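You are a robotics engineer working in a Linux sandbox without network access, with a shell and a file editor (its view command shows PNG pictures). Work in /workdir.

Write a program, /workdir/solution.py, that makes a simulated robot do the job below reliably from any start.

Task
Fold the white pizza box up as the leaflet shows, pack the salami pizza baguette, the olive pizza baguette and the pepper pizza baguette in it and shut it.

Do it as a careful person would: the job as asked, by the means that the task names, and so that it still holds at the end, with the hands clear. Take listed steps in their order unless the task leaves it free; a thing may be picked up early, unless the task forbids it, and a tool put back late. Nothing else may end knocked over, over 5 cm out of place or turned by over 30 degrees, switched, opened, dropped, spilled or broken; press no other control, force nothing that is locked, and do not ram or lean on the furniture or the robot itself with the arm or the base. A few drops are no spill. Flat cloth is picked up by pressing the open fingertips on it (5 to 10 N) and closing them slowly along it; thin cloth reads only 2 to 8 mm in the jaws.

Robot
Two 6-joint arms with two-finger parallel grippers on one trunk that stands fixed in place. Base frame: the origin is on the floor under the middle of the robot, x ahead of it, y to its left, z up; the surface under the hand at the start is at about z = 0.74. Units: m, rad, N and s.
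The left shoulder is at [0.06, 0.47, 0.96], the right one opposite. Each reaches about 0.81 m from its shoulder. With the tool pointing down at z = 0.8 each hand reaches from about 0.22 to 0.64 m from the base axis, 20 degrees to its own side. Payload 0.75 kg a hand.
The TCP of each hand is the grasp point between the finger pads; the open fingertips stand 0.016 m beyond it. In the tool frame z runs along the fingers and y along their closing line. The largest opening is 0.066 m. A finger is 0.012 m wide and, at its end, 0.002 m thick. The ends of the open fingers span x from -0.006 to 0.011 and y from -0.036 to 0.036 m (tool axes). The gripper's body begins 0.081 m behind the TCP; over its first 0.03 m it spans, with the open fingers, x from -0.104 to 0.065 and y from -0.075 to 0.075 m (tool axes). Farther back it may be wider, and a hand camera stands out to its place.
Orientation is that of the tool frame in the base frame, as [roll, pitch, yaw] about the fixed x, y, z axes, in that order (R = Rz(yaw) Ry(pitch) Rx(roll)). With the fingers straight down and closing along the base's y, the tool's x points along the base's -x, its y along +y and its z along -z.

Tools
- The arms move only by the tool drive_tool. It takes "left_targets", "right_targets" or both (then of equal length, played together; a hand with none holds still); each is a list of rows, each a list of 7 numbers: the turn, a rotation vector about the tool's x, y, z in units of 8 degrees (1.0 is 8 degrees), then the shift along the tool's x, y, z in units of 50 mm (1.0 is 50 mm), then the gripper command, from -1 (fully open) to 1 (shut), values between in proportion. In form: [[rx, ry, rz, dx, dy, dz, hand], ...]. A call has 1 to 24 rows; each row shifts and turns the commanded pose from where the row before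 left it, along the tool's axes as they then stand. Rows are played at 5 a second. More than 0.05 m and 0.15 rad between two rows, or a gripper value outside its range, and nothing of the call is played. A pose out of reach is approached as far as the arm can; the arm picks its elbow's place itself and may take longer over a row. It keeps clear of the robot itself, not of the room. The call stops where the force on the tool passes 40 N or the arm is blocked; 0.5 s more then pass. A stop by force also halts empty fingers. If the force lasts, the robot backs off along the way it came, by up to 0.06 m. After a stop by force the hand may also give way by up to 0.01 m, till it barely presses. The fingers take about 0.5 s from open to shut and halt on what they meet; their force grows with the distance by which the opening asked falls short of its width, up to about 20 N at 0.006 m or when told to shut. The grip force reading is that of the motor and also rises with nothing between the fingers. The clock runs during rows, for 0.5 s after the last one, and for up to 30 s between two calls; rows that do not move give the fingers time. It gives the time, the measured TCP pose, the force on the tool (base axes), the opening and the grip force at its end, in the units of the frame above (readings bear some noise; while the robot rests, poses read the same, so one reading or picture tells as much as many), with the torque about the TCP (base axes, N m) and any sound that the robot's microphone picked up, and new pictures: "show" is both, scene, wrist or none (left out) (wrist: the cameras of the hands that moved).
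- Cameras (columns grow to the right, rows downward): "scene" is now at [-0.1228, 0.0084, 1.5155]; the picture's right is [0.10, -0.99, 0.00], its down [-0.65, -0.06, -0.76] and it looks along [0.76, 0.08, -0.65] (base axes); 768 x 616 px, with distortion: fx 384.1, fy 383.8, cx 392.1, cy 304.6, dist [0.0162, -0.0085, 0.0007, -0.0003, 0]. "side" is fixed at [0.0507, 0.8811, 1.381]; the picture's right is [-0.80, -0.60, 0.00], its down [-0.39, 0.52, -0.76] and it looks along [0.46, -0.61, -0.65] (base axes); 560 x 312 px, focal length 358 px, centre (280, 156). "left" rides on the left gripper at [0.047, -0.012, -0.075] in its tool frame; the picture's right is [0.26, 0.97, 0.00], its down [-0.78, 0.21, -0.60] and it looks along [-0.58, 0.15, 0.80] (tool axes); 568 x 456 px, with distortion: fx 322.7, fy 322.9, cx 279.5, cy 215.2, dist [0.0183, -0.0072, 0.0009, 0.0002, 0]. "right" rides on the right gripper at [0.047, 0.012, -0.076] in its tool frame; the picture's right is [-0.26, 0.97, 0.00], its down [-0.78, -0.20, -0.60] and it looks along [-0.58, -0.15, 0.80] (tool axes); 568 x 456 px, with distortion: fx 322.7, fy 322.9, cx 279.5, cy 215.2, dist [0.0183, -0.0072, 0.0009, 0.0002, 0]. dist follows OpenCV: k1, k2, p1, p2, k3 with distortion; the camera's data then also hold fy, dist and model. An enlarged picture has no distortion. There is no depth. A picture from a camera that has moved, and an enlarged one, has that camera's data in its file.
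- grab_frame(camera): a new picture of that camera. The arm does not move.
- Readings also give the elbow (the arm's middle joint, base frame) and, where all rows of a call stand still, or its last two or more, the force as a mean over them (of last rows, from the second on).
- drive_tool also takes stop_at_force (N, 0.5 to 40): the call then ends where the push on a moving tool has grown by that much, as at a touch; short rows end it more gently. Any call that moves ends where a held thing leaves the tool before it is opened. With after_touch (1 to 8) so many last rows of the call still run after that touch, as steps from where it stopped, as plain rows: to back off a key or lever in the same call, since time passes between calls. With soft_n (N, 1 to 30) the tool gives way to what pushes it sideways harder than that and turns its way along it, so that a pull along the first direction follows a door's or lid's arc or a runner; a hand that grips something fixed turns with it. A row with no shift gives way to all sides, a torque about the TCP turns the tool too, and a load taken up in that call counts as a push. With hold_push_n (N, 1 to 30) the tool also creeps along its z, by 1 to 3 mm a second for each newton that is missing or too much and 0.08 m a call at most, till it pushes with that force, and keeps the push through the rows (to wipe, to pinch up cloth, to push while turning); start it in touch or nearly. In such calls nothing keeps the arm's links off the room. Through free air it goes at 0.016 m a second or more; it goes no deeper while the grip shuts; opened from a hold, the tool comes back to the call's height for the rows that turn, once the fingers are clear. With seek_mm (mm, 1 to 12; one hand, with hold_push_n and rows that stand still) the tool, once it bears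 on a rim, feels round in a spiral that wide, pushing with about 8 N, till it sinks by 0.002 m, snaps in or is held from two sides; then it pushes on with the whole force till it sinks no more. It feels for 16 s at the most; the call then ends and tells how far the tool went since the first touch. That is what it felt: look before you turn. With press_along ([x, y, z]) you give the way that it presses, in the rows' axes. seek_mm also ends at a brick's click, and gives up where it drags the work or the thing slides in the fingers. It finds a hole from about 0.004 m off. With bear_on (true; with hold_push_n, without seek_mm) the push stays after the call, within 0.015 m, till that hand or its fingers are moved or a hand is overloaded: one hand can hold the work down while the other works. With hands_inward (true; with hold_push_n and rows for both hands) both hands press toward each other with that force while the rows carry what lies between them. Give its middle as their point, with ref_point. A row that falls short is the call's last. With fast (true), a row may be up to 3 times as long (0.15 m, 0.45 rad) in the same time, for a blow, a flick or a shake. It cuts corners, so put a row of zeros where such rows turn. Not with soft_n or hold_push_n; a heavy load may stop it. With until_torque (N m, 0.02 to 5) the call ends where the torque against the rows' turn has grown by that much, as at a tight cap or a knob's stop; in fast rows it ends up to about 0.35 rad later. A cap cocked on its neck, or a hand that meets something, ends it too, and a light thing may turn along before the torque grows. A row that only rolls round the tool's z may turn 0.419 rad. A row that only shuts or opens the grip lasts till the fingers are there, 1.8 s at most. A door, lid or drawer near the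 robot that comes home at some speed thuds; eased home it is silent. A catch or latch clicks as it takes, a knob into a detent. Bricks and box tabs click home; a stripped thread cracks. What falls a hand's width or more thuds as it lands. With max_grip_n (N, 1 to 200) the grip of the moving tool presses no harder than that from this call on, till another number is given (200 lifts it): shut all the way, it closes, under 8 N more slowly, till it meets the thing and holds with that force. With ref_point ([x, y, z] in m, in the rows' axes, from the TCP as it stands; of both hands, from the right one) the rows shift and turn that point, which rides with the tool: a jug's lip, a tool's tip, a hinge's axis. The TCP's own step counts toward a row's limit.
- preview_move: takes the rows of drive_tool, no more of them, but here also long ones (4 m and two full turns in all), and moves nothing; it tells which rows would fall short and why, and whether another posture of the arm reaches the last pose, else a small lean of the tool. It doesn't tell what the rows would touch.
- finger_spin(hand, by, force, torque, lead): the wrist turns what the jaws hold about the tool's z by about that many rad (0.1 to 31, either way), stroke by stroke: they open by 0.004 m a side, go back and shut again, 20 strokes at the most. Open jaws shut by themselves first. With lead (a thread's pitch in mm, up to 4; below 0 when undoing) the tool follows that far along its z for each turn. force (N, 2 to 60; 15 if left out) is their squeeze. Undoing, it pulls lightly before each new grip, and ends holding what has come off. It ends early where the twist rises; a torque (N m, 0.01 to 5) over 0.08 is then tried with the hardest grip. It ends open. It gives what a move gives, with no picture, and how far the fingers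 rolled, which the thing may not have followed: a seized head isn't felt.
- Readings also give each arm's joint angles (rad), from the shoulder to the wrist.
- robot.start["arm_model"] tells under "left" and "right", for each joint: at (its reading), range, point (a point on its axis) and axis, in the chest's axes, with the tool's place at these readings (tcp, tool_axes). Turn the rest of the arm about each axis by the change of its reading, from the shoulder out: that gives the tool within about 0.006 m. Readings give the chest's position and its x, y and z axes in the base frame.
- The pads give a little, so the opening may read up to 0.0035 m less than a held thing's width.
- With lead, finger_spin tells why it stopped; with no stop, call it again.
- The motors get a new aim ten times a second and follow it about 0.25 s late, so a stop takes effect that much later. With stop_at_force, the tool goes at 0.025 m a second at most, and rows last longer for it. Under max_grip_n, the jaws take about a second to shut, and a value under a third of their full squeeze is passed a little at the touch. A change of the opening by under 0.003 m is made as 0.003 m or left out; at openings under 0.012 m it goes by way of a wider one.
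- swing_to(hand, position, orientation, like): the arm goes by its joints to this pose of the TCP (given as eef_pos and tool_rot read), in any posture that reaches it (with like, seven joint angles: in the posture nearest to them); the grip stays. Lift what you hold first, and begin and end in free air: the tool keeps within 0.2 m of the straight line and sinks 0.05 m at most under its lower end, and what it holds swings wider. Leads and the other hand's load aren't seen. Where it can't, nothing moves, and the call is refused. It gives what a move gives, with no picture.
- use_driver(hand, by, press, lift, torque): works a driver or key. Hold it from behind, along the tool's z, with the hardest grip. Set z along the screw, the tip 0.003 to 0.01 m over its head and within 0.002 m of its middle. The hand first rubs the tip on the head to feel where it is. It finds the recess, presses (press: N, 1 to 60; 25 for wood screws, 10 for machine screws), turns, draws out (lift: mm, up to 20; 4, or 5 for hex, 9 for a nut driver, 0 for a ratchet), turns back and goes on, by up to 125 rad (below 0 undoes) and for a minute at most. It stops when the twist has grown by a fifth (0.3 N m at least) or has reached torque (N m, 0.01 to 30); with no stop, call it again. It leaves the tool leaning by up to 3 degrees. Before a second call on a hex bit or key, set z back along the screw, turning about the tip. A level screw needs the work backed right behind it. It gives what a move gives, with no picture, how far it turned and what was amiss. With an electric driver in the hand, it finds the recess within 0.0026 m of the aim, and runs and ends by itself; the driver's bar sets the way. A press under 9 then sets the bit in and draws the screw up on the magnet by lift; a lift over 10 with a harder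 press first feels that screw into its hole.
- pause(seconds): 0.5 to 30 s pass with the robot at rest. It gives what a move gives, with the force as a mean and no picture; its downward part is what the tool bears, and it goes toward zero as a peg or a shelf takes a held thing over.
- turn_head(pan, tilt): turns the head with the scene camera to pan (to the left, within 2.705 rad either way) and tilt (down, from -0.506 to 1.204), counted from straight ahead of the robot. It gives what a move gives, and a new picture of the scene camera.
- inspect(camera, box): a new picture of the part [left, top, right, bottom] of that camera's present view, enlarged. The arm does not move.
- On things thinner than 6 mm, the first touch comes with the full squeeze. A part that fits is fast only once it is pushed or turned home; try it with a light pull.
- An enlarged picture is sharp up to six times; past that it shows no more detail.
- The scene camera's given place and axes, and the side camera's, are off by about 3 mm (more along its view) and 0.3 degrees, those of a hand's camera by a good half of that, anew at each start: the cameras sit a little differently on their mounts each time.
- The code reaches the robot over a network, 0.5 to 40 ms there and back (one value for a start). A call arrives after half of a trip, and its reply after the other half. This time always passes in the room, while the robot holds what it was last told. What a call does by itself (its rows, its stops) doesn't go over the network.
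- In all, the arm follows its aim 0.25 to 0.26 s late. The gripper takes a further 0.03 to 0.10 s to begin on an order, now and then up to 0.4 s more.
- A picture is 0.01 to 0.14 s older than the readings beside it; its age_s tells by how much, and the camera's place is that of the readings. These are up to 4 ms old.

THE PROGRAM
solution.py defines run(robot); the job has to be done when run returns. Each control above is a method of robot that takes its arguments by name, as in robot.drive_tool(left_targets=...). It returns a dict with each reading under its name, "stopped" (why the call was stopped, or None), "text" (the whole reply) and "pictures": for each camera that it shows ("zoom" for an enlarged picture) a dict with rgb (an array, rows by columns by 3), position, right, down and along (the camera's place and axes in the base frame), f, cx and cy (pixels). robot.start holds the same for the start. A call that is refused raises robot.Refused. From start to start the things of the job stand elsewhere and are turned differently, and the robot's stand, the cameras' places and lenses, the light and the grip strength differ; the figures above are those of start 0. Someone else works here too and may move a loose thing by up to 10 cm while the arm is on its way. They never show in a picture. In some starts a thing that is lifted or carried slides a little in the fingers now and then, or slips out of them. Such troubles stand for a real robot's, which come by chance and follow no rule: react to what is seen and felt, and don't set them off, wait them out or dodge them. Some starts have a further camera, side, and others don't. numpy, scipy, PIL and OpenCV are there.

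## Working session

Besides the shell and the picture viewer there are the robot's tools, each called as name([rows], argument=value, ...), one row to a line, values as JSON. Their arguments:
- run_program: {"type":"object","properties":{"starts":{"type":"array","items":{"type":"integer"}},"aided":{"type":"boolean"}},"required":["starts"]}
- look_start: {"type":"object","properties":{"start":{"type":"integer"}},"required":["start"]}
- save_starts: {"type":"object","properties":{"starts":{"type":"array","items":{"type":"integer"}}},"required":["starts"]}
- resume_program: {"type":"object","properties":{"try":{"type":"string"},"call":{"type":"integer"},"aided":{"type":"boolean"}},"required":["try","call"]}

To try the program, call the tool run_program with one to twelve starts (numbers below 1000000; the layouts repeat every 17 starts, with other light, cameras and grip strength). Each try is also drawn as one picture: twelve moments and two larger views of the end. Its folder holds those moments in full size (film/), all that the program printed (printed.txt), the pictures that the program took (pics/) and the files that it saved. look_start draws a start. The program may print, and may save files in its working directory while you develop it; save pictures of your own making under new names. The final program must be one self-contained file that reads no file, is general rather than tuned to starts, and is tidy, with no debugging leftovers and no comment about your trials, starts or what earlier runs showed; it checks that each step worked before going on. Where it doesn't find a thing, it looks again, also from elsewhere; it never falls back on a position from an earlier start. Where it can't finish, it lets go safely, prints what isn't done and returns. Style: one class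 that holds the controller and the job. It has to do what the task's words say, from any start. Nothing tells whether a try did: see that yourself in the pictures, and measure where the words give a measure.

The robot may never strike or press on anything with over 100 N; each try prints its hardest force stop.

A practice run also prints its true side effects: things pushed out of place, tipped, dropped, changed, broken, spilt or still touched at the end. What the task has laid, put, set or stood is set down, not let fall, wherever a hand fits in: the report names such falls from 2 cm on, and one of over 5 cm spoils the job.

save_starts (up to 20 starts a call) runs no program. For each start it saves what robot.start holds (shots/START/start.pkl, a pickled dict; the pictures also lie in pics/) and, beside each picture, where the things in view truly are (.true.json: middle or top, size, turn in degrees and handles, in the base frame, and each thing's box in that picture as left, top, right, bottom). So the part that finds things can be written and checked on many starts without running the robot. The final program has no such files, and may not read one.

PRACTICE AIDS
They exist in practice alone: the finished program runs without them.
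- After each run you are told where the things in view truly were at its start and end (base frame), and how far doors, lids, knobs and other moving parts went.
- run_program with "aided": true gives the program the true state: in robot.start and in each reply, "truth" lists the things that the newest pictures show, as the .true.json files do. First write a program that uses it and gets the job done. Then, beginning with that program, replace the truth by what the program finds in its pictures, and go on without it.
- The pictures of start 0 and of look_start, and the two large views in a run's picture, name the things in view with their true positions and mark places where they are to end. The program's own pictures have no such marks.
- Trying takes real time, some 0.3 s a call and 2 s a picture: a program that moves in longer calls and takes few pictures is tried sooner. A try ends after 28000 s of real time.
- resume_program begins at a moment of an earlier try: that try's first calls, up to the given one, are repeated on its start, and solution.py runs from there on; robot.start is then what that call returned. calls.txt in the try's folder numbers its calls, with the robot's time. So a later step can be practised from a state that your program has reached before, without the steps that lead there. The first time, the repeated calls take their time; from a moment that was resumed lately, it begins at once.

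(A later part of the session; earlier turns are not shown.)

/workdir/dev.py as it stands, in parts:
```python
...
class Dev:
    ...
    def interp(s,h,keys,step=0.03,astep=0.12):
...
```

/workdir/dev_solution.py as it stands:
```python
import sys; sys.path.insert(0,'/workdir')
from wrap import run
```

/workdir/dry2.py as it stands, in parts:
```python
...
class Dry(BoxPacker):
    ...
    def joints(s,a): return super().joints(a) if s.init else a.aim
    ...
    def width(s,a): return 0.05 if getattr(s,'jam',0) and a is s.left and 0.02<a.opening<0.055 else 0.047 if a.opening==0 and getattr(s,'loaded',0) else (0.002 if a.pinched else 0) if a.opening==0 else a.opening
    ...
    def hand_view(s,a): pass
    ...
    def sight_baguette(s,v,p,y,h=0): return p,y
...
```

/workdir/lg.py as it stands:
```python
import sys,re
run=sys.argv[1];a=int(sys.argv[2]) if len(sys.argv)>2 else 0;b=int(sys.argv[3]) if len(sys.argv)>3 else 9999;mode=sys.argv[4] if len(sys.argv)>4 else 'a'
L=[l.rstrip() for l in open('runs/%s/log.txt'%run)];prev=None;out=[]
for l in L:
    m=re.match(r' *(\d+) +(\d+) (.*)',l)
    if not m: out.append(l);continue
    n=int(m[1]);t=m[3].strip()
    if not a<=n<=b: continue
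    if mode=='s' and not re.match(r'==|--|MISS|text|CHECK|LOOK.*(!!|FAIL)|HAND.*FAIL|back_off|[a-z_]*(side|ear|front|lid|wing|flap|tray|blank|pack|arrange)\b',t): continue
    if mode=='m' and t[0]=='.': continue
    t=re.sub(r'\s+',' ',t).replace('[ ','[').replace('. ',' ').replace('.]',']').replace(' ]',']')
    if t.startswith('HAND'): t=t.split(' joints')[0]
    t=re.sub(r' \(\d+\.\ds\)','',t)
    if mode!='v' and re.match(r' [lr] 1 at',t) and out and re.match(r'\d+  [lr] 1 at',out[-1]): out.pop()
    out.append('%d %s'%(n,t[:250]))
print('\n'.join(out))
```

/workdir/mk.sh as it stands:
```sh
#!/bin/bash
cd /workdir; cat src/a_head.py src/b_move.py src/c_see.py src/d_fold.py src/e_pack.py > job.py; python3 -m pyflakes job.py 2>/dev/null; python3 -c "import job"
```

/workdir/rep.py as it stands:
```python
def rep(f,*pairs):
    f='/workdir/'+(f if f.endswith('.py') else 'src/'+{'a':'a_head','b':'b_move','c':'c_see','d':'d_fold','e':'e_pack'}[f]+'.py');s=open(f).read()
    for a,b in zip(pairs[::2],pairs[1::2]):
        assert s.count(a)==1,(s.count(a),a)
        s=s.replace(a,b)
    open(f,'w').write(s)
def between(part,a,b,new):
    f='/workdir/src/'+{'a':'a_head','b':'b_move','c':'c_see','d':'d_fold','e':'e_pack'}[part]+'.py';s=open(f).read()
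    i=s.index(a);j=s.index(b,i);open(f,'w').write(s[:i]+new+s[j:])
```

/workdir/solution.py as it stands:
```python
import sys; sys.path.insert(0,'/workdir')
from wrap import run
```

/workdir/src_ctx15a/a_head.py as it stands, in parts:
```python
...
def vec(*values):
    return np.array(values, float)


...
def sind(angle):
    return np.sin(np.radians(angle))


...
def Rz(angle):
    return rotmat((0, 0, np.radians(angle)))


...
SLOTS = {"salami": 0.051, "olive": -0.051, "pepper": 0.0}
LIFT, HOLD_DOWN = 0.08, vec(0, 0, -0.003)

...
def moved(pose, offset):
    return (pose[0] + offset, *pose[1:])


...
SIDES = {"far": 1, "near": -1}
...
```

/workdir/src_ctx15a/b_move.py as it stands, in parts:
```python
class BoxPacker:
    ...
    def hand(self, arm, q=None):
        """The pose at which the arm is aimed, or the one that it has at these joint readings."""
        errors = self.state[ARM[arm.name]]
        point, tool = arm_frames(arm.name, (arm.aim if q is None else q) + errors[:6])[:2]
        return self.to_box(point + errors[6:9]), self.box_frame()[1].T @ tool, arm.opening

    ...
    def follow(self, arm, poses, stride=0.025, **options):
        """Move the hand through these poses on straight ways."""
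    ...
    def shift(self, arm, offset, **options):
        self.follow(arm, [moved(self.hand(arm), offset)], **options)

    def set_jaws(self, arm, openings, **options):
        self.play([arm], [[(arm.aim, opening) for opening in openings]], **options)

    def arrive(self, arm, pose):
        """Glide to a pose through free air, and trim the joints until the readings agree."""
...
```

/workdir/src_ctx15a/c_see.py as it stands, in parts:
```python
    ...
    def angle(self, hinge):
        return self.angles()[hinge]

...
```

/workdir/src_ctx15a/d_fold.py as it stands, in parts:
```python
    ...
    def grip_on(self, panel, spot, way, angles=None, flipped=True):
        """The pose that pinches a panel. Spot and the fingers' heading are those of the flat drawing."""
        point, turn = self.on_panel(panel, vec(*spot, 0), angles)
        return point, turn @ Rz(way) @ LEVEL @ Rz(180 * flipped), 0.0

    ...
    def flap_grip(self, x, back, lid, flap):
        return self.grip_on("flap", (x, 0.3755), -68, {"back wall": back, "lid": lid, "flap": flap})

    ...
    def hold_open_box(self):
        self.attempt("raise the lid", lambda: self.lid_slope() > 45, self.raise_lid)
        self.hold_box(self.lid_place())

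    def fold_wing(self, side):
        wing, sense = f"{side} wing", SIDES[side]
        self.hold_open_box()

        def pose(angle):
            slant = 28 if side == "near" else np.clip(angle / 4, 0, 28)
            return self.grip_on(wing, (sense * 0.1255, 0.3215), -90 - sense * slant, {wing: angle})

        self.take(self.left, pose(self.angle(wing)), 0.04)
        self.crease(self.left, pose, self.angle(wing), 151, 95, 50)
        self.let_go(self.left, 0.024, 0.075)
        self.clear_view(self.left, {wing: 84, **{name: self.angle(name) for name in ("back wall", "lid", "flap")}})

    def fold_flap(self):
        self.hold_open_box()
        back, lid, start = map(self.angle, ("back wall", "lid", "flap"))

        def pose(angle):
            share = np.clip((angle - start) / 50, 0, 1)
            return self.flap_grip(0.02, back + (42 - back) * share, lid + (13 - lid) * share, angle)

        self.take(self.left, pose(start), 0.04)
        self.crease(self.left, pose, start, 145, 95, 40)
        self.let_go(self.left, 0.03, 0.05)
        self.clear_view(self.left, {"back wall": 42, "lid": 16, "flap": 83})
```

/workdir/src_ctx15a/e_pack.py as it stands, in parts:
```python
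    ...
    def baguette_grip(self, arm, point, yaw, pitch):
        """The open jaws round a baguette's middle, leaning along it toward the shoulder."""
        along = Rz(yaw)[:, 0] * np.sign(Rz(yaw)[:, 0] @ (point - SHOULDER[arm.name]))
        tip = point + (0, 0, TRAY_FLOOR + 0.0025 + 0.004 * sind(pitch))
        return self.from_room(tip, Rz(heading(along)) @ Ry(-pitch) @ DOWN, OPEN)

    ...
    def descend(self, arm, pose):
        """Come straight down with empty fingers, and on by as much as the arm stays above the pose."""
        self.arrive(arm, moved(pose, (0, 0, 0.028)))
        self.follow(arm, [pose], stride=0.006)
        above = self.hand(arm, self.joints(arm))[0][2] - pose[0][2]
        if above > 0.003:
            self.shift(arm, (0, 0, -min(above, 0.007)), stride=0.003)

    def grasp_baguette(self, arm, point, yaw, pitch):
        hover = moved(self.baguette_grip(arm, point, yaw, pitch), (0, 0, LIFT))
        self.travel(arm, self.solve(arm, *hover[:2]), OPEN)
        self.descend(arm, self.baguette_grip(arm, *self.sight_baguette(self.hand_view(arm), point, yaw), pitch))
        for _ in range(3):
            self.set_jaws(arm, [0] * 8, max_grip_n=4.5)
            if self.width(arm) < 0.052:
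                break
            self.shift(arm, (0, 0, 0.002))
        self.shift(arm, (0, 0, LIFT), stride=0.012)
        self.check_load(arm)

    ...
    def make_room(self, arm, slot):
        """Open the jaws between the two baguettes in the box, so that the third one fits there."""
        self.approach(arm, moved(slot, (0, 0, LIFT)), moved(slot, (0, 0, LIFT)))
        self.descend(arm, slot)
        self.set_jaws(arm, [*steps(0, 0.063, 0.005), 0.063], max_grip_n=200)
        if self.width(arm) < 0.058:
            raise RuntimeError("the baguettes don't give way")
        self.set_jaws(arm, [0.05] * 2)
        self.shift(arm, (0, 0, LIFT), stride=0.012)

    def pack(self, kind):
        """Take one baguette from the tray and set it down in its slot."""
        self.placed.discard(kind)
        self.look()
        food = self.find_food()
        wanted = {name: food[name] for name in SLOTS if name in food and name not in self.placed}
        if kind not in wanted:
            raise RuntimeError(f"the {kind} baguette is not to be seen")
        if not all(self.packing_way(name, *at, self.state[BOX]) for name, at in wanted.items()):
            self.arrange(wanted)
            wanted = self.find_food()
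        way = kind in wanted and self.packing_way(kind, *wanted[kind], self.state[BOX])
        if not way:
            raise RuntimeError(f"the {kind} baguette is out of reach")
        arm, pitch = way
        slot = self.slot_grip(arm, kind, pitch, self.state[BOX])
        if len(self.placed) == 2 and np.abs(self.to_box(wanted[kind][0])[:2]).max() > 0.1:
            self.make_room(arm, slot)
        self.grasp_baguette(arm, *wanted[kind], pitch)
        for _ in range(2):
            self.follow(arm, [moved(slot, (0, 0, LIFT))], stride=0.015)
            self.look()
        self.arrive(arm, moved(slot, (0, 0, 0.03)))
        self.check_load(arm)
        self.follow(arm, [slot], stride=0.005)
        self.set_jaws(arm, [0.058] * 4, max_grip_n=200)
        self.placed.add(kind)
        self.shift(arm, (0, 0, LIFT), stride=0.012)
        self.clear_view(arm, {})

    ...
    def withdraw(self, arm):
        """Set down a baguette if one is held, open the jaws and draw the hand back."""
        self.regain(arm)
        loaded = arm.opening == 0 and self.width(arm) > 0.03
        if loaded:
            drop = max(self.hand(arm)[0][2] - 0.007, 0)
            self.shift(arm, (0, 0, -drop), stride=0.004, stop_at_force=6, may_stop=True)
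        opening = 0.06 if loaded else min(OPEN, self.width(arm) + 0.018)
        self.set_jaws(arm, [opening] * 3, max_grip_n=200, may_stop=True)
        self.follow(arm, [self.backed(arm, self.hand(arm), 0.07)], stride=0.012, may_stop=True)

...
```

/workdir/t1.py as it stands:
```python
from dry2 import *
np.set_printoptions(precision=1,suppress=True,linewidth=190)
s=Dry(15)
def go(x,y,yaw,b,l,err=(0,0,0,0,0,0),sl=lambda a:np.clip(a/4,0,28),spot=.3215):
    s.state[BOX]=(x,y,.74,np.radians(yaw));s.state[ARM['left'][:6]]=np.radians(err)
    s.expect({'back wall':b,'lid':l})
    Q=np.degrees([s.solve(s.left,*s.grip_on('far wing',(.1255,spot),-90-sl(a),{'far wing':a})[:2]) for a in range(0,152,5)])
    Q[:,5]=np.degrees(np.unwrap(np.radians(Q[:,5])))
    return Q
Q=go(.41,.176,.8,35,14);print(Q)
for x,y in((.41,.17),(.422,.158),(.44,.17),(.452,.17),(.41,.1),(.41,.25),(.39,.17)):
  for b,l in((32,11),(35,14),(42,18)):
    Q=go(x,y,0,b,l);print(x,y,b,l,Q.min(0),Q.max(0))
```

View /workdir/v.png

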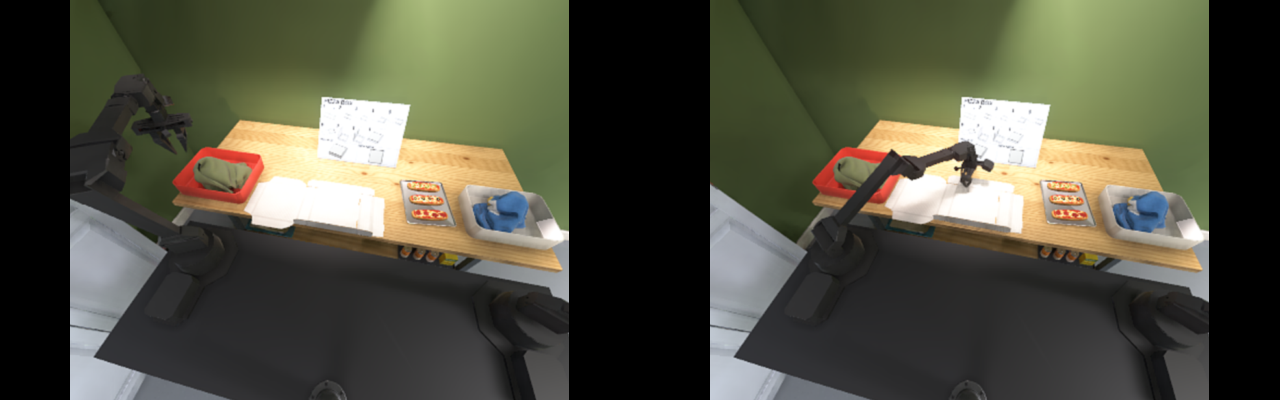

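```bash
cd /workdir && cat grasps.py; python3 grasps.py 077 | cut -c1-200 | head -50; python3 lg.py 077_start75 0 9999 a | sed -n '/grasp_baguette/,+9p' | cut -c1-150 | head -44
```

```text
import re,glob,sys
for f in sorted(sum([glob.glob('runs/%s*/log.txt'%a) for a in sys.argv[1:]],[])):
    L=open(f).read().split('\n');kind='';out=[]
    for i,l in enumerate(L):
        m=re.search(r' pack (\w+)$',l)
        if m: kind=m[1]
        m=re.search(r'grasp_baguette (\w+) (\[.*\]) (\d+)',l)
        if m:
            rest=L[i+1:i+22];g=[k for k,x in enumerate(rest) if 'max_grip_n' in x and '/0 ' in x]
            if not g: continue
            a=rest[g[0]];nxt=[x for x in rest[g[0]+1:] if ' . ' in x and 'max_grip' not in x][0]
            z=re.search(r'at \[(.*?)\]',a)[1].split()[2];w=lambda x:re.search(r'w ([\d.]+)',x)[1]
            out.append('%s %s%s z%s F%s %s>%s'%(kind[0],m[1][0],m[3],z,re.search(r'F \[(.*?)\]',a)[1].split()[2],w(a),w(nxt)))
    if out: print(f[5:16],' | '.join(out))
077_start74 s l0 z4. F10. 47.9>47.9 | o l10 z5.3 F9. 47.9>21.9 | o l10 z5.5 F6. 46.1>22.3 | o l10 z5.6 F9. 0.0>0.0 | o l10 z5.5 F4. 41.5>41.7 | p l26 z8.3 F4. 42.7>42.7
077_start75 s l0 z4.2 F8. 47.9>47.9 | o l0 z4.2 F6. 42.2>41.8 | p l26 z7.5 F6. 42.8>42.6
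077_start76 s l0 z5.7 F9. 48.2>48.2 | o l10 z6.4 F8. 47.3>22.4 | o l10 z6.5 F10. 49.3>44.0 | p l26 z8.3 F6. 44.5>42.8
077_start77 s l26 z8.6 F5. 49.6>49.6 | o l10 z6.8 F10. 45.1>44.5 | p l0 z5.3 F9. 46.1>42.6
077_start78 s l26 z9.2 F4. 49.7>49.7 | o l10 z7.2 F10. 46.1>42.3 | p l0 z6.1 F6. 42.6>42.4
077_start79 s l26 z7.1 F4. 49.3>49.3 | o l10 z4.6 F6. 45.1>25.5 | o l18 z5.7 F8. 40.9>41.3 | p l0 z3.3 F11. 39.2>39.9
077_start80 s r0 z4.3 F7. 47.7>47.7 | o r0 z3.7 F6. 43.2>42.6 | p r0 z2.4 F5. 42.9>40.5
077_start81 s l0 z3.4 F4. 48.4>48.4 | o l10 z4.4 F6. 45.5>43.8 | p l26 z9.4 F4. 43.2>43.2
077_start82 s r18 z7.1 F5. 49.6>49.6 | o r0 z3.8 F8. 40.4>39.6 | p r18 z6.4 F8. 44.0>43.6
077_start84 s l26 z7.3 F4. 49.5>49.5 | o r18 z7.5 F6. 41.4>41.7 | p r26 z8.7 F3. 43.2>43.2
077_start85 s l0 z5.8 F8. 47.8>48.5 | o l10 z6.7 F13. 49.5>29.4 | o l10 z6.7 F10. 45.8>41.5 | p l26 z8.4 F4. 43.6>43.4
508 grasp_baguette left [325 34 740] 0
510  l 27 at [-92.4 -222.9 88.6] off [0.2 1.3 2.1] 0.3° w 64.8/66 F [-6 10 2]
511 SIGHT moved [0 1 0] -2
512  l 5 at [-94.1 -220.9 35.8] off [-1.5 2.3 1.3] 0.4° w 64.8/66 F [1 -2 4]
515  l 1 at [-93.1 -222.8 32.9] off [-0.6 0.4 -1.6] 0.3° w 64.8/66 F [5 -6 -4]
516  l 5 at [-94.6 -220.7 4.6] off [-2.1 2.6 -1.9] 0.9° w 64.6/66 F [-4 6 8]
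517  l 8 at [-92.1 -221.7 4.2] off [0.5 1.5 -2.3] 0.4° w 47.9/0 F [1 -0 8] max_grip_n
518  l 7 at [-93.7 -221.9 80.4] off [-1.1 1.4 -6.1] 0.8° w 47.9/0 F [0 0 -6]
519  l 18 at [52.4 0.1 84] off [1.4 0.1 -4.5] 0.9° w 47.9/0 F [-8 3 -0]
520 LOOK ok 0.82 box [415 259] 0.6 err [-4.3 0.2] 0.1 |NS 84/89 FS 88/89 NB 91/89 FB 89/88 NF 94/90 FF 97/90!! FW 87/89 WT 89/88 IW 89/91 BW 33/30 LID
535 grasp_baguette left [401 18 740] 0
537  l 29 at [-16.4 -241.3 87.5] off [0.5 0.1 1] 0.7° w 63.8/66 F [-10 14 1]
538 SIGHT moved [2 3 0] 1
539  l 5 at [-15.9 -237.6 35.2] off [-1.1 0.8 0.7] 0.6° w 63.8/66 F [2 -3 3]
541  l 1 at [-14.9 -237.6 33.5] off [-0 0.8 -1] 0.2° w 63.8/66 F [-11 14 1]
542  l 5 at [-15 -236.8 5.3] off [-0.2 1.6 -1.2] 0.1° w 63.8/66 F [2 -2 4]
543  l 8 at [-15.2 -236.7 4.2] off [-0.4 1.7 -2.3] 0.1° w 42.2/0 F [-0 1 6] max_grip_n
544  l 7 at [-15.3 -236.7 85.4] off [-0.5 1.7 -1.1] 0.2° w 41.8/0 F [0 0 -7]
545  l 17 at [-47.3 2.4 86.5] off [3.7 2.4 -2] 0.6° w 41.8/0 F [8 -5 -4]
546 LOOK ok 0.80 box [415 259] 0.6 err [-3.9 0.2] 0.0 |NS 84/89 FS 88/89 NB 91/89 FB 89/88 NF 96/90 FF 96/90 FW 87/89 WT 89/88 IW 89/91 BW 33/30 LID 1
573 grasp_baguette left [481 4 740] 26
574  l 17 at [60.4 -255.1 89.8] off [-2.6 0.6 1.5] 0.3° w 65.0/66 F [-14 12 1]
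575 SIGHT moved [1 0 0] -2
576  l 5 at [61 -253.8 34] off [-3 1.9 -2.3] 0.6° w 65.0/66 F [-4 3 4]
578  l 1 at [65.4 -255.4 36.3] off [1.4 0.2 0.1] 0.2° w 65.0/66 F [-15 12 3]
579  l 5 at [67.3 -257.6 12] off [3.3 -2 3.7] 0.7° w 65.0/66 F [-7 6 3]
580  l 2 at [68 -258.1 10.8] off [4 -2.4 6.3] 1.1° w 64.9/66 F [-0 0 4]
581  l 8 at [67 -258.9 7.5] off [3 -3.3 3] 1.0° w 42.8/0 F [6 -5 6] max_grip_n
582  l 7 at [65.1 -255.2 83.6] off [1.1 0.4 -1] 0.1° w 42.6/0 F [0 1 -7]
583  l 18 at [4.7 -1.2 90.6] off [4.7 -1.2 0.4] 0.3° w 42.6/0 F [10 -3 -5]
```

```bash
cd /workdir && cat > e1.py <<'E'
from rep import rep
rep('e','TRAY_FLOOR + 0.0025 + 0.004 * sind(pitch)','TRAY_FLOOR + 0.006 + 0.004 * sind(pitch)',
'''        self.arrive(arm, moved(pose, (0, 0, 0.028)))
        self.follow(arm, [pose], stride=0.006)
        above = self.hand(arm, self.joints(arm))[0][2] - pose[0][2]
        if above > 0.003:
            self.shift(arm, (0, 0, -min(above, 0.007)), stride=0.003)
''','''        self.follow(arm, [pose], stride=0.006)
        above = self.hand(arm, self.joints(arm))[0][2] - pose[0][2]
        if above > 0.003:
            self.shift(arm, (0, 0, -min(above, 0.005)), stride=0.003)
''',
'''        self.descend(arm, self.baguette_grip(arm, *self.sight_baguette(self.hand_view(arm), point, yaw), pitch))
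        for _ in range(3):
            self.set_jaws(arm, [0] * 8, max_grip_n=4.5)
            if self.width(arm) < 0.052:
                break
            self.shift(arm, (0, 0, 0.002))
        self.shift(arm, (0, 0, LIFT), stride=0.012)
''','''        point, yaw = self.sight_baguette(self.hand_view(arm), point, yaw)
        grip = self.baguette_grip(arm, point, yaw, pitch)
        self.arrive(arm, moved(grip, (0, 0, JUST_ABOVE)))
        if abs((self.sight_baguette(self.hand_view(arm), point, yaw)[0] - point) @ Rz(yaw)[:, 1]) > 0.006:
            raise RuntimeError("the baguette has moved")
        self.descend(arm, grip)
        self.set_jaws(arm, [0] * 8, max_grip_n=4.5)
        self.follow(arm, [moved(self.hand(arm), (0, 0, 0.003))] * 5, may_stop=True)
        self.shift(arm, (0, 0, LIFT), stride=0.012)
''',
'''        self.descend(arm, slot)
''','''        self.arrive(arm, moved(slot, (0, 0, JUST_ABOVE)))
        self.descend(arm, slot)
''',
"self.arrive(arm, moved(slot, (0, 0, 0.03)))","self.arrive(arm, moved(slot, (0, 0, JUST_ABOVE)))",
"drop = max(self.hand(arm)[0][2] - 0.007, 0)","drop = max(self.hand(arm)[0][2] - 0.01, 0)")
rep('a',"LIFT, HOLD_DOWN = 0.08, vec(0, 0, -0.003)","LIFT, JUST_ABOVE, HOLD_DOWN = 0.077, 0.026, vec(0, 0, -0.003)")
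rep('d','''    def fold_wing(self, side):
        wing, sense = f"{side} wing", SIDES[side]
        self.hold_open_box()

        def pose(angle):
            slant = 28 if side == "near" else np.clip(angle / 4, 0, 28)
            return self.grip_on(wing, (sense * 0.1255, 0.3215), -90 - sense * slant, {wing: angle})
''','''    def lid_toward(self, share):
        """The lid's hinge angles, this share of the way to the slope that suits the wrist best."""
        return {hinge: np.interp(share, (0, 1), (self.angle(hinge), best))
                for hinge, best in (("back wall", 42), ("lid", 13))}

    def fold_wing(self, side):
        wing, sense = f"{side} wing", SIDES[side]
        self.hold_open_box()

        def pose(angle):
            slant, share = (28, 0) if side == "near" else (np.clip(angle / 4, 0, 28), angle / 60 - 1)
            return self.grip_on(wing, (sense * 0.1255, 0.3215), -90 - sense * slant,
                                {wing: angle, **self.lid_toward(share)})
''',
'''        back, lid, start = map(self.angle, ("back wall", "lid", "flap"))

        def pose(angle):
            share = np.clip((angle - start) / 50, 0, 1)
            return self.flap_grip(0.02, back + (42 - back) * share, lid + (13 - lid) * share, angle)
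''','''        start = self.angle("flap")

        def pose(angle):
            return self.flap_grip(0.02, *self.lid_toward((angle - start) / 50).values(), angle)
''')
E
python3 e1.py && ./mk.sh && cat >> t1.py <<'E'
print()
for x,y in((.41,.17),(.44,.17),(.41,.1),(.41,.25),(.39,.17)):
    Q=go(x,y,0,42,13);print(x,y,Q.min(0),Q.max(0))
E
python3 t1.py | tail -5; python3 dry2.py | cut -c1-330
```

```text
0.41 0.17 [  -7.4    4.6   72.1    8.9   37.8 -162.2] [  6.9  32.4 116.   35.6  86.4 -17.8]
0.44 0.17 [  -7.     9.5   60.3    8.7   39.4 -160.8] [  6.4  39.  109.2  35.2  90.9 -14.9]
0.41 0.1 [   1.     5.9   71.2    6.6   33.7 -146.6] [ 16.4  32.5 114.2  37.   83.3 -11.6]
0.41 0.25 [ -16.6    5.9   68.4   10.8   44.3 -176.5] [ -4.3  35.  114.2  34.3  91.7 -23.7]
0.39 0.17 [  -7.7    1.2   78.9    8.9   36.9 -163. ] [  7.2  28.5 120.3  35.9  84.  -19.5]
The box is folded, packed and shut.
The box is folded, packed and shut.
The box is folded, packed and shut.
The box is folded, packed and shut.
The box is folded, packed and shut.
The box is folded, packed and shut.
The box is folded, packed and shut.
The box is folded, packed and shut.
The box is folded, packed and shut.
The box is folded, packed and shut.
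The box is folded, packed and shut.
The box is folded, packed and shut.
The box is folded, packed and shut.
The box is folded, packed and shut.
The box is folded, packed and shut.
The box is folded, packed and shut.
The box is folded, packed and shut.
L0 rows 3447 [432. 232.] [432. 190.] [442. 127.] [442. 170.] [427. 266.] tray [-117.  140.] l0 l0 l26 tray [ 117. -140.] [442. 170.] [477. 170.] 
   drag r room -33; lift_off r room -13; shut_lid hands 12; push_lid hands 14
L1 rows 3233 [402. 297.] [402. 207.] [410. 192.] [410. 192.] [378. 231.] tray [-26.  40.] l0 l10 l26 tray [ 26. -40.] [418. 192.] 
   tip_blank r room -2; roll_wall l jump -22; fold_front_ear hands 18; fold_wing l q2 -0; lower_lid r room 9; shut_lid hands 12; push_lid hands 14
L2 rows 3278 [402. 244.] [402. 190.] [410. 139.] [410. 170.] [378. 218.] tray [-86.  80.] l26 l10 l0 tray [ 86. -80.] [418. 170.] 
   tip_blank r room -2; roll_wall l jump -22; fold_wing l q2 -1; drag r room -11; lift_off r room 9; lower_lid r room 9; shut_lid hands 12; push_lid hands 14
L3 rows 3326 [402. 200.] [402. 190.] [410.  65.] [410. 170.] [378.  94.] tray [-135.   30.] l26 r18 r26 tray [135. -30.] [418. 140.] 
   roll_wall l jump -22; fold_wing l q2 -1; shut_lid hands 12; push_lid hands 14
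L4 rows 3314 [402. 224.] [402. 190.] [410. 119.] [410. 170.] [378. 228.] tray [-95. 110.] l0 l10 l26 tray [  95. -110.] [418. 170.] 
   tip_blank r room -2; roll_wall l jump -22; fold_wing l q2 -1; drag r room -11; lift_off r room 9; shut_lid hands 12; push_lid hands 14
L5 rows 3349 [402. 210.] [402. 190.] [410. 105.] [410. 170.] [378. 244.] tray [-129.  140.] l0 l10 l26 tray [ 129. -140.] [418. 170.] 
   tip_blank r room -2; roll_wall l jump -22; fold_wing l q2 -1; drag r room -17; lift_off r room 3; shut_lid hands 12; push_lid hands 14
L6 rows 3373 [402. 217.] [402. 190.] [410. 112.] [410. 170.] [378. 201.] tray [-118.   90.] l0 l10 l26 tray [118. -90.] [418. 170.] 
   survey/travel l q2 -0; tip_blank r room -2; roll_wall l jump -22; fold_wing l q2 -1; drag r room -11; lift_off r room 9; shut_lid hands 12; push_lid hands 14
L7 rows 3372 [425. 284.] [425. 194.] [435. 179.] [435. 179.] [420. 268.] tray [-102.   90.] l0 l0 l26 tray [102. -90.] [435. 179.] [470. 179.] 
   fold_front_ear hands 16; drag r room -21; lift_off r room -4; lower_lid r room 9; shut_lid hands 12; push_lid hands 14
L8 rows 3373 [402. 206.] [402. 190.] [410. 101.] [410. 170.] [378. 210.] tray [-98. 110.] l0 l10 l26 tray [  98. -110.] [418. 170.] 
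   tip_blank r room -2; roll_wall l jump -22; raise_front/carry r jump -28; fold_wing l q2 -1; drag r room -11; lift_off r room 9; shut_lid hands 12; push_lid hands 14
L9 rows 3339 [402. 220.] [402. 190.] [410. 115.] [410. 170.] [378. 194.] tray [-84.  80.] l26 l10 l0 tray [ 84. -80.] [418. 170.] 
   tip_blank r room -2; roll_wall l jump -22; fold_wing l q2 -1; drag r room -8; lift_off r room 9; shut_lid hands 12; push_lid hands 14
L10 rows 3188 [402. 334.] [402. 244.] [410. 229.] [410. 229.] [378. 258.] tray [-31.  30.] l26 l10 l0 tray [ 31. -30.] [418. 229.] 
   tip_blank r room -2; roll_wall l jump -23; fold_front_ear hands 20; fold_wing l q2 2; fold_wing l q5 -3; descend l room 9; grasp_baguette l room 9; lower_lid r room 9; shut_lid hands 12; push_lid hands 14
L11 rows 3306 [402. 211.] [402. 190.] [410. 106.] [410. 170.] [378. 215.] tray [-105.  110.] l26 l10 l0 tray [ 105. -110.] [418. 170.] 
   tip_blank r room -2; roll_wall l jump -22; fold_wing l q2 -1; drag r room -11; lift_off r room 9; shut_lid hands 12; push_lid hands 14
L12 rows 3275 [402.  95.] [375.  95.] [410. -70.] [410. 170.] [378. -71.] r0 r0 r0 [418.   5.] 
   tuck_front/travel hands 19; tuck_front hands 18; fold_wing l q2 -1; shut_lid hands 12; push_lid hands 14
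L13 rows 3316 [430. 272.] [430. 190.] [440. 167.] [440. 170.] [425. 246.] tray [-69.  80.] l0 l10 l26 tray [ 69. -80.] [475. 170.] 
   fold_front_ear hands 14; drag r room -17; lift_off r room 3; lower_lid r room 9; shut_lid hands 12; push_lid hands 14
L14 rows 3152 [402. 178.] [402. 178.] [410.  13.] [410. 170.] [378.  12.] r18 r0 r26 [418.  88.] 
   fold_wing l q2 -1; shut_lid hands 12; push_lid hands 14
L15 rows 3313 [402. 265.] [402. 190.] [410. 160.] [410. 170.] [378. 249.] tray [-127.   90.] l0 l10 l26 tray [127. -90.] [418. 170.] 
   tip_blank r room -2; roll_wall l jump -22; fold_wing l q2 -1; drag r room -24; lift_off r room -4; lower_lid r room 9; shut_lid hands 12; push_lid hands 14
L16 rows 3224 [402. 200.] [402. 190.] [410.  57.] [410. 170.] [378.  56.] tray [-16.   0.] r26 r10 r26 [418. 132.] 
   roll_wall l jump -22; fold_wing l q2 -1; shut_lid hands 12; push_lid hands 14
```

```bash
cd /workdir && cat > e1.py <<'E'
from rep import rep
rep('d','''    def lid_toward(self, share):
        """The lid's hinge angles, this share of the way to the slope that suits the wrist best."""
        return {hinge: np.interp(share, (0, 1), (self.angle(hinge), best))
                for hinge, best in (("back wall", 42), ("lid", 13))}
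''','''    def lid_toward(self, share, *goals):
        """The lid's two hinge angles, this share of the way to a slope that suits the wrist."""
        return {hinge: np.interp(share, (0, 1), (self.angle(hinge), goal))
                for hinge, goal in zip(("back wall", "lid"), goals)}
''',"self.lid_toward(share)}","self.lid_toward(share, 43, 16)}",
"self.lid_toward((angle - start) / 50).values()","self.lid_toward((angle - start) / 50, 42, 13).values()")
E
python3 e1.py && ./mk.sh && python3 dry2.py 10 1 | cut -c1-330; cat dev.json; cmp solution.py dev_solution.py
```

```text
The box is folded, packed and shut.
The box is folded, packed and shut.
L10 rows 3188 [402. 334.] [402. 244.] [410. 229.] [410. 229.] [378. 258.] tray [-31.  30.] l26 l10 l0 tray [ 31. -30.] [418. 229.] 
   tip_blank r room -2; roll_wall l jump -23; fold_front_ear hands 20; fold_wing l q2 2; descend l room 9; grasp_baguette l room 9; lower_lid r room 9; shut_lid hands 12; push_lid hands 14
L1 rows 3233 [402. 297.] [402. 207.] [410. 192.] [410. 192.] [378. 231.] tray [-26.  40.] l0 l10 l26 tray [ 26. -40.] [418. 192.] 
   tip_blank r room -2; roll_wall l jump -22; fold_front_ear hands 18; fold_wing l q2 -0; lower_lid r room 9; shut_lid hands 12; push_lid hands 14
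{"until":15,"oracle":false,"misses":6,"film":[]}
```

run_program(starts=[86,87,88,89,90,91,92,93,94,95,96,100], aided=true)

```text
start 86: the program ran to its end; ended at 1585 s after 661 calls; force stops 0; side effects: none; picture: runs/078_start86/film.png
truly, at the start (base frame, m): white pizza box middle [0.499, 0.319, 0.741], turned 11.0 degrees; salami pizza baguette middle [0.351, -0.03, 0.754], turned -88.0 degrees; white pizza box inside top [0.499, 0.32, 0.743], turned 11.0 degrees; olive pizza baguette middle [0.431, -0.033, 0.754], turned -90.0 degrees; pepper pizza baguette middle [0.511, -0.035, 0.754], turned -92.0 degrees; baking tray middle [0.431, -0.033, 0.746], turned -90.0 degrees; white pizza box left front ear middle [0.396, 0.164, 0.741], turned to -0.0 degrees (shut 90.0, open 0.0); white pizza box left back ear middle [0.346, 0.422, 0.741], turned to 0.0 degrees (shut 90.0, open 0.0); white pizza box back wall middle [0.474, 0.447, 0.741], turned to -0.0 degrees (shut 90.0, open 0.0); white pizza box inner wall middle [0.535, 0.135, 0.741], turned to 0.0 degrees (shut 90.0, open 0.0); white pizza box left side middle [0.37, 0.294, 0.741], turned to 0.0 degrees (shut 90.0, open 0.0); blue t-shirt middle [0.49, -0.295, 0.779], its own corners (two of the hem, then the upper outer ends) [[0.409, -0.29, 0.746], [0.485, -0.272, 0.745], [0.506, -0.393, 0.745], [0.429, -0.222, 0.747]], the middle of its top edge [0.582, -0.348, 0.746], 17% lying open; white pizza box wall top middle [0.529, 0.162, 0.741], turned to -0.0 degrees (shut 90.0, open 0.0); white tub middle [0.481, -0.305, 0.777], turned -90.0 degrees; white pizza box left lid wing middle [0.33, 0.551, 0.741], turned to 0.0 degrees (shut 90.0, open 0.0); white pizza box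 lid middle [0.45, 0.571, 0.741], turned to 0.0 degrees (shut 90.0, open 0.0)
truly, at the end (base frame, m): white pizza box middle [0.415, 0.207, 0.741], turned 1.0 degrees; salami pizza baguette middle [0.476, 0.207, 0.753], turned -95.0 degrees; white pizza box inside top [0.415, 0.209, 0.743], turned 1.0 degrees; olive pizza baguette middle [0.351, 0.2, 0.753], turned -80.0 degrees; pepper pizza baguette middle [0.411, 0.21, 0.753], turned -87.0 degrees; white pizza box left back ear middle [0.335, 0.309, 0.766], turned to 90.5 degrees (shut 90.0, open 0.0); white pizza box back wall middle [0.414, 0.314, 0.766], turned to 89.8 degrees (shut 90.0, open 0.0)
truly, parts that move: white pizza box left front ear turns from 90 (shut) to 0 (open) degrees: -0 at the start, -12.1 to 157.6 on the way, 89.6 at the end; white pizza box left back ear turns from 90 (shut) to 0 (open) degrees: 0 at the start, -12.4 to 150.7 on the way, 90.5 at the end; white pizza box back wall turns from 90 (shut) to 0 (open) degrees: -0 at the start, -0.9 to 90.5 on the way, 89.8 at the end; white pizza box inner wall turns from 90 (shut) to 0 (open) degrees: 0 at the start, 0 to 110 on the way, 91.9 at the end; white pizza box left side turns from 90 (shut) to 0 (open) degrees: 0 at the start, 0 to 141.6 on the way, 89.4 at the end; white pizza box wall top turns from 90 (shut) to 0 (open) degrees: -0 at the start, -0.2 to 97.4 on the way, 87.3 at the end; white pizza box left lid wing turns from 90 (shut) to 0 (open) degrees: 0 at the start, 0 to 145.3 on the way, 87.9 at the end; white pizza box lid turns from 90 (shut) to 0 (open) degrees: 0 at the start, -2.4 to 92.3 on the way, 92.1 at the end
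The box is folded, packed and shut.

start 87: the program ran to its end; ended at 1621 s after 663 calls; force stops 0; side effects: none; picture: runs/078_start87/film.png
truly, at the start (base frame, m): white pizza box middle [0.461, 0.281, 0.741], turned -3.0 degrees; salami pizza baguette middle [0.536, -0.107, 0.754], turned 87.0 degrees; white pizza box inside top [0.461, 0.283, 0.743], turned -3.0 degrees; olive pizza baguette middle [0.456, -0.097, 0.754], turned 85.0 degrees; pepper pizza baguette middle [0.377, -0.086, 0.754], turned 83.0 degrees; white pizza box back wall middle [0.467, 0.412, 0.741], turned to 0.0 degrees (shut 90.0, open 0.0); white pizza box left back ear middle [0.336, 0.418, 0.741], turned to 0.0 degrees (shut 90.0, open 0.0); white pizza box left side middle [0.33, 0.287, 0.741], turned to 0.0 degrees (shut 90.0, open 0.0); white pizza box right back ear middle [0.598, 0.406, 0.741], turned to 0.0 degrees (shut 90.0, open 0.0); white pizza box right side middle [0.592, 0.276, 0.741], turned to 0.0 degrees (shut 90.0, open 0.0); white pizza box lid middle [0.472, 0.538, 0.741], turned to 0.0 degrees (shut 90.0, open 0.0); white pizza box front wall middle [0.455, 0.15, 0.741], turned to -0.0 degrees (shut 90.0, open 0.0); white pizza box left lid wing middle [0.351, 0.547, 0.741], turned to 0.0 degrees (shut 90.0, open 0.0); white pizza box left front ear middle [0.324, 0.155, 0.741], turned to -0.0 degrees (shut 90.0, open 0.0); white pizza box wall top middle [0.454, 0.122, 0.741], turned to -0.0 degrees (shut 90.0, open 0.0); white pizza box right lid wing middle [0.594, 0.536, 0.741], turned to 0.0 degrees (shut 90.0, open 0.0)
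truly, at the end (base frame, m): white pizza box middle [0.416, 0.18, 0.741], turned 1.0 degrees; salami pizza baguette middle [0.476, 0.181, 0.753], turned 91.0 degrees; white pizza box inside top [0.416, 0.182, 0.743], turned 1.0 degrees; olive pizza baguette middle [0.352, 0.179, 0.753], turned 90.0 degrees; pepper pizza baguette middle [0.416, 0.18, 0.753], turned 90.0 degrees; blue t-shirt middle [0.49, -0.395, 0.779], its own corners (two of the hem, then the upper outer ends) [[0.409, -0.39, 0.746], [0.485, -0.372, 0.745], [0.507, -0.493, 0.745], [0.429, -0.322, 0.747]], the middle of its top edge [0.582, -0.448, 0.746], 17% lying open; white tub middle [0.481, -0.405, 0.777], turned -90.0 degrees; green shorts middle [0.476, 0.868, 0.777], its own corners (two of the hem, then the upper outer ends) [[0.424, 0.876, 0.745], [0.429, 0.759, 0.745], [0.538, 0.745, 0.747], [0.564, 0.894, 0.747]], the middle of its top edge [0.493, 0.79, 0.745], 18% lying open; red tub middle [0.476, 0.858, 0.777], turned -90.0 degrees; white pizza box left back ear middle [0.335, 0.283, 0.766], turned to 89.5 degrees (shut 90.0, open 0.0)
truly, parts that move: white pizza box back wall turns from 90 (shut) to 0 (open) degrees: 0 at the start, -0.6 to 90.5 on the way, 90.5 at the end; white pizza box left back ear turns from 90 (shut) to 0 (open) degrees: 0 at the start, -13.7 to 149.9 on the way, 89.5 at the end; white pizza box left side turns from 90 (shut) to 0 (open) degrees: 0 at the start, 0 to 142.3 on the way, 89.3 at the end; white pizza box right back ear turns from 90 (shut) to 0 (open) degrees: 0 at the start, -16 to 150.9 on the way, 88.3 at the end; white pizza box right side turns from 90 (shut) to 0 (open) degrees: 0 at the start, 0 to 142.9 on the way, 89.3 at the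 end; white pizza box lid turns from 90 (shut) to 0 (open) degrees: 0 at the start, -4.1 to 92.4 on the way, 92.4 at the end; white pizza box front wall turns from 90 (shut) to 0 (open) degrees: -0 at the start, -0.6 to 90.6 on the way, 89.4 at the end; white pizza box left lid wing turns from 90 (shut) to 0 (open) degrees: 0 at the start, 0 to 146.8 on the way, 87.8 at the end
The box is folded, packed and shut.

start 88: the program ran to its end; ended at 1555 s after 635 calls; force stops 0; side effects: none; picture: runs/078_start88/film.png
truly, at the start (base frame, m): white pizza box middle [0.459, 0.186, 0.741], turned -13.0 degrees; salami pizza baguette middle [0.436, -0.161, 0.754], turned -95.0 degrees; white pizza box inside top [0.459, 0.188, 0.743], turned -13.0 degrees; olive pizza baguette middle [0.515, -0.174, 0.754], turned -97.0 degrees; pepper pizza baguette middle [0.594, -0.187, 0.754], turned -99.0 degrees; white pizza box left front ear middle [0.302, 0.085, 0.741], turned to -0.0 degrees (shut 90.0, open 0.0); white pizza box left side middle [0.331, 0.215, 0.741], turned to 0.0 degrees (shut 90.0, open 0.0); white pizza box front wall middle [0.43, 0.058, 0.741], turned to -0.0 degrees (shut 90.0, open 0.0); white pizza box wall top middle [0.424, 0.031, 0.741], turned to -0.0 degrees (shut 90.0, open 0.0); white pizza box inner wall middle [0.418, 0.004, 0.741], turned to 0.0 degrees (shut 90.0, open 0.0); baking tray middle [0.515, -0.174, 0.746], turned -97.0 degrees; blue t-shirt middle [0.49, -0.445, 0.779], its own corners (two of the hem, then the upper outer ends) [[0.409, -0.44, 0.746], [0.485, -0.422, 0.745], [0.507, -0.543, 0.745], [0.429, -0.372, 0.747]], the middle of its top edge [0.582, -0.498, 0.746], 17% lying open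; white tub middle [0.481, -0.455, 0.777], turned -90.0 degrees; white pizza box left back ear middle [0.36, 0.342, 0.741], turned to 0.0 degrees (shut 90.0, open 0.0); white pizza box right front ear middle [0.558, 0.028, 0.741], turned to -0.0 degrees (shut 90.0, open 0.0); white pizza box back wall middle [0.488, 0.314, 0.741], turned to -0.0 degrees (shut 90.0, open 0.0)
truly, at the end (base frame, m): white pizza box middle [0.419, 0.15, 0.741], turned -2.0 degrees; salami pizza baguette middle [0.485, 0.147, 0.753], turned -86.0 degrees; white pizza box inside top [0.419, 0.151, 0.743], turned -2.0 degrees; olive pizza baguette middle [0.361, 0.156, 0.753], turned -96.0 degrees; pepper pizza baguette middle [0.421, 0.148, 0.753], turned -92.0 degrees; blue t-shirt middle [0.49, -0.445, 0.779], its own corners (two of the hem, then the upper outer ends) [[0.409, -0.44, 0.746], [0.485, -0.422, 0.745], [0.507, -0.543, 0.745], [0.429, -0.372, 0.747]], the middle of its top edge [0.582, -0.498, 0.746], 17% lying open; white tub middle [0.481, -0.455, 0.777], turned -90.0 degrees; green shorts middle [0.476, 0.818, 0.777], its own corners (two of the hem, then the upper outer ends) [[0.424, 0.826, 0.745], [0.429, 0.709, 0.745], [0.538, 0.695, 0.747], [0.564, 0.844, 0.747]], the middle of its top edge [0.493, 0.74, 0.745], 18% lying open; red tub middle [0.476, 0.808, 0.777], turned -90.0 degrees
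truly, parts that move: white pizza box left front ear turns from 90 (shut) to 0 (open) degrees: -0 at the start, -11 to 148.9 on the way, 89.6 at the end; white pizza box left side turns from 90 (shut) to 0 (open) degrees: 0 at the start, 0 to 141.1 on the way, 89.5 at the end; white pizza box front wall turns from 90 (shut) to 0 (open) degrees: -0 at the start, -0.2 to 90.6 on the way, 89.4 at the end; white pizza box wall top turns from 90 (shut) to 0 (open) degrees: -0 at the start, -0.1 to 97.2 on the way, 86.6 at the end; white pizza box inner wall turns from 90 (shut) to 0 (open) degrees: 0 at the start, 0 to 109.6 on the way, 92.5 at the end; white pizza box left back ear turns from 90 (shut) to 0 (open) degrees: 0 at the start, -11.3 to 150 on the way, 90 at the end; white pizza box right front ear turns from 90 (shut) to 0 (open) degrees: -0 at the start, -14.9 to 126.6 on the way, 89.6 at the end; white pizza box back wall turns from 90 (shut) to 0 (open) degrees: -0 at the start, -0.5 to 90.5 on the way, 90.5 at the end
The box is folded, packed and shut.

start 89: the program ran to its end; ended at 1575 s after 658 calls; force stops 0; side effects: none; picture: runs/078_start89/film.png
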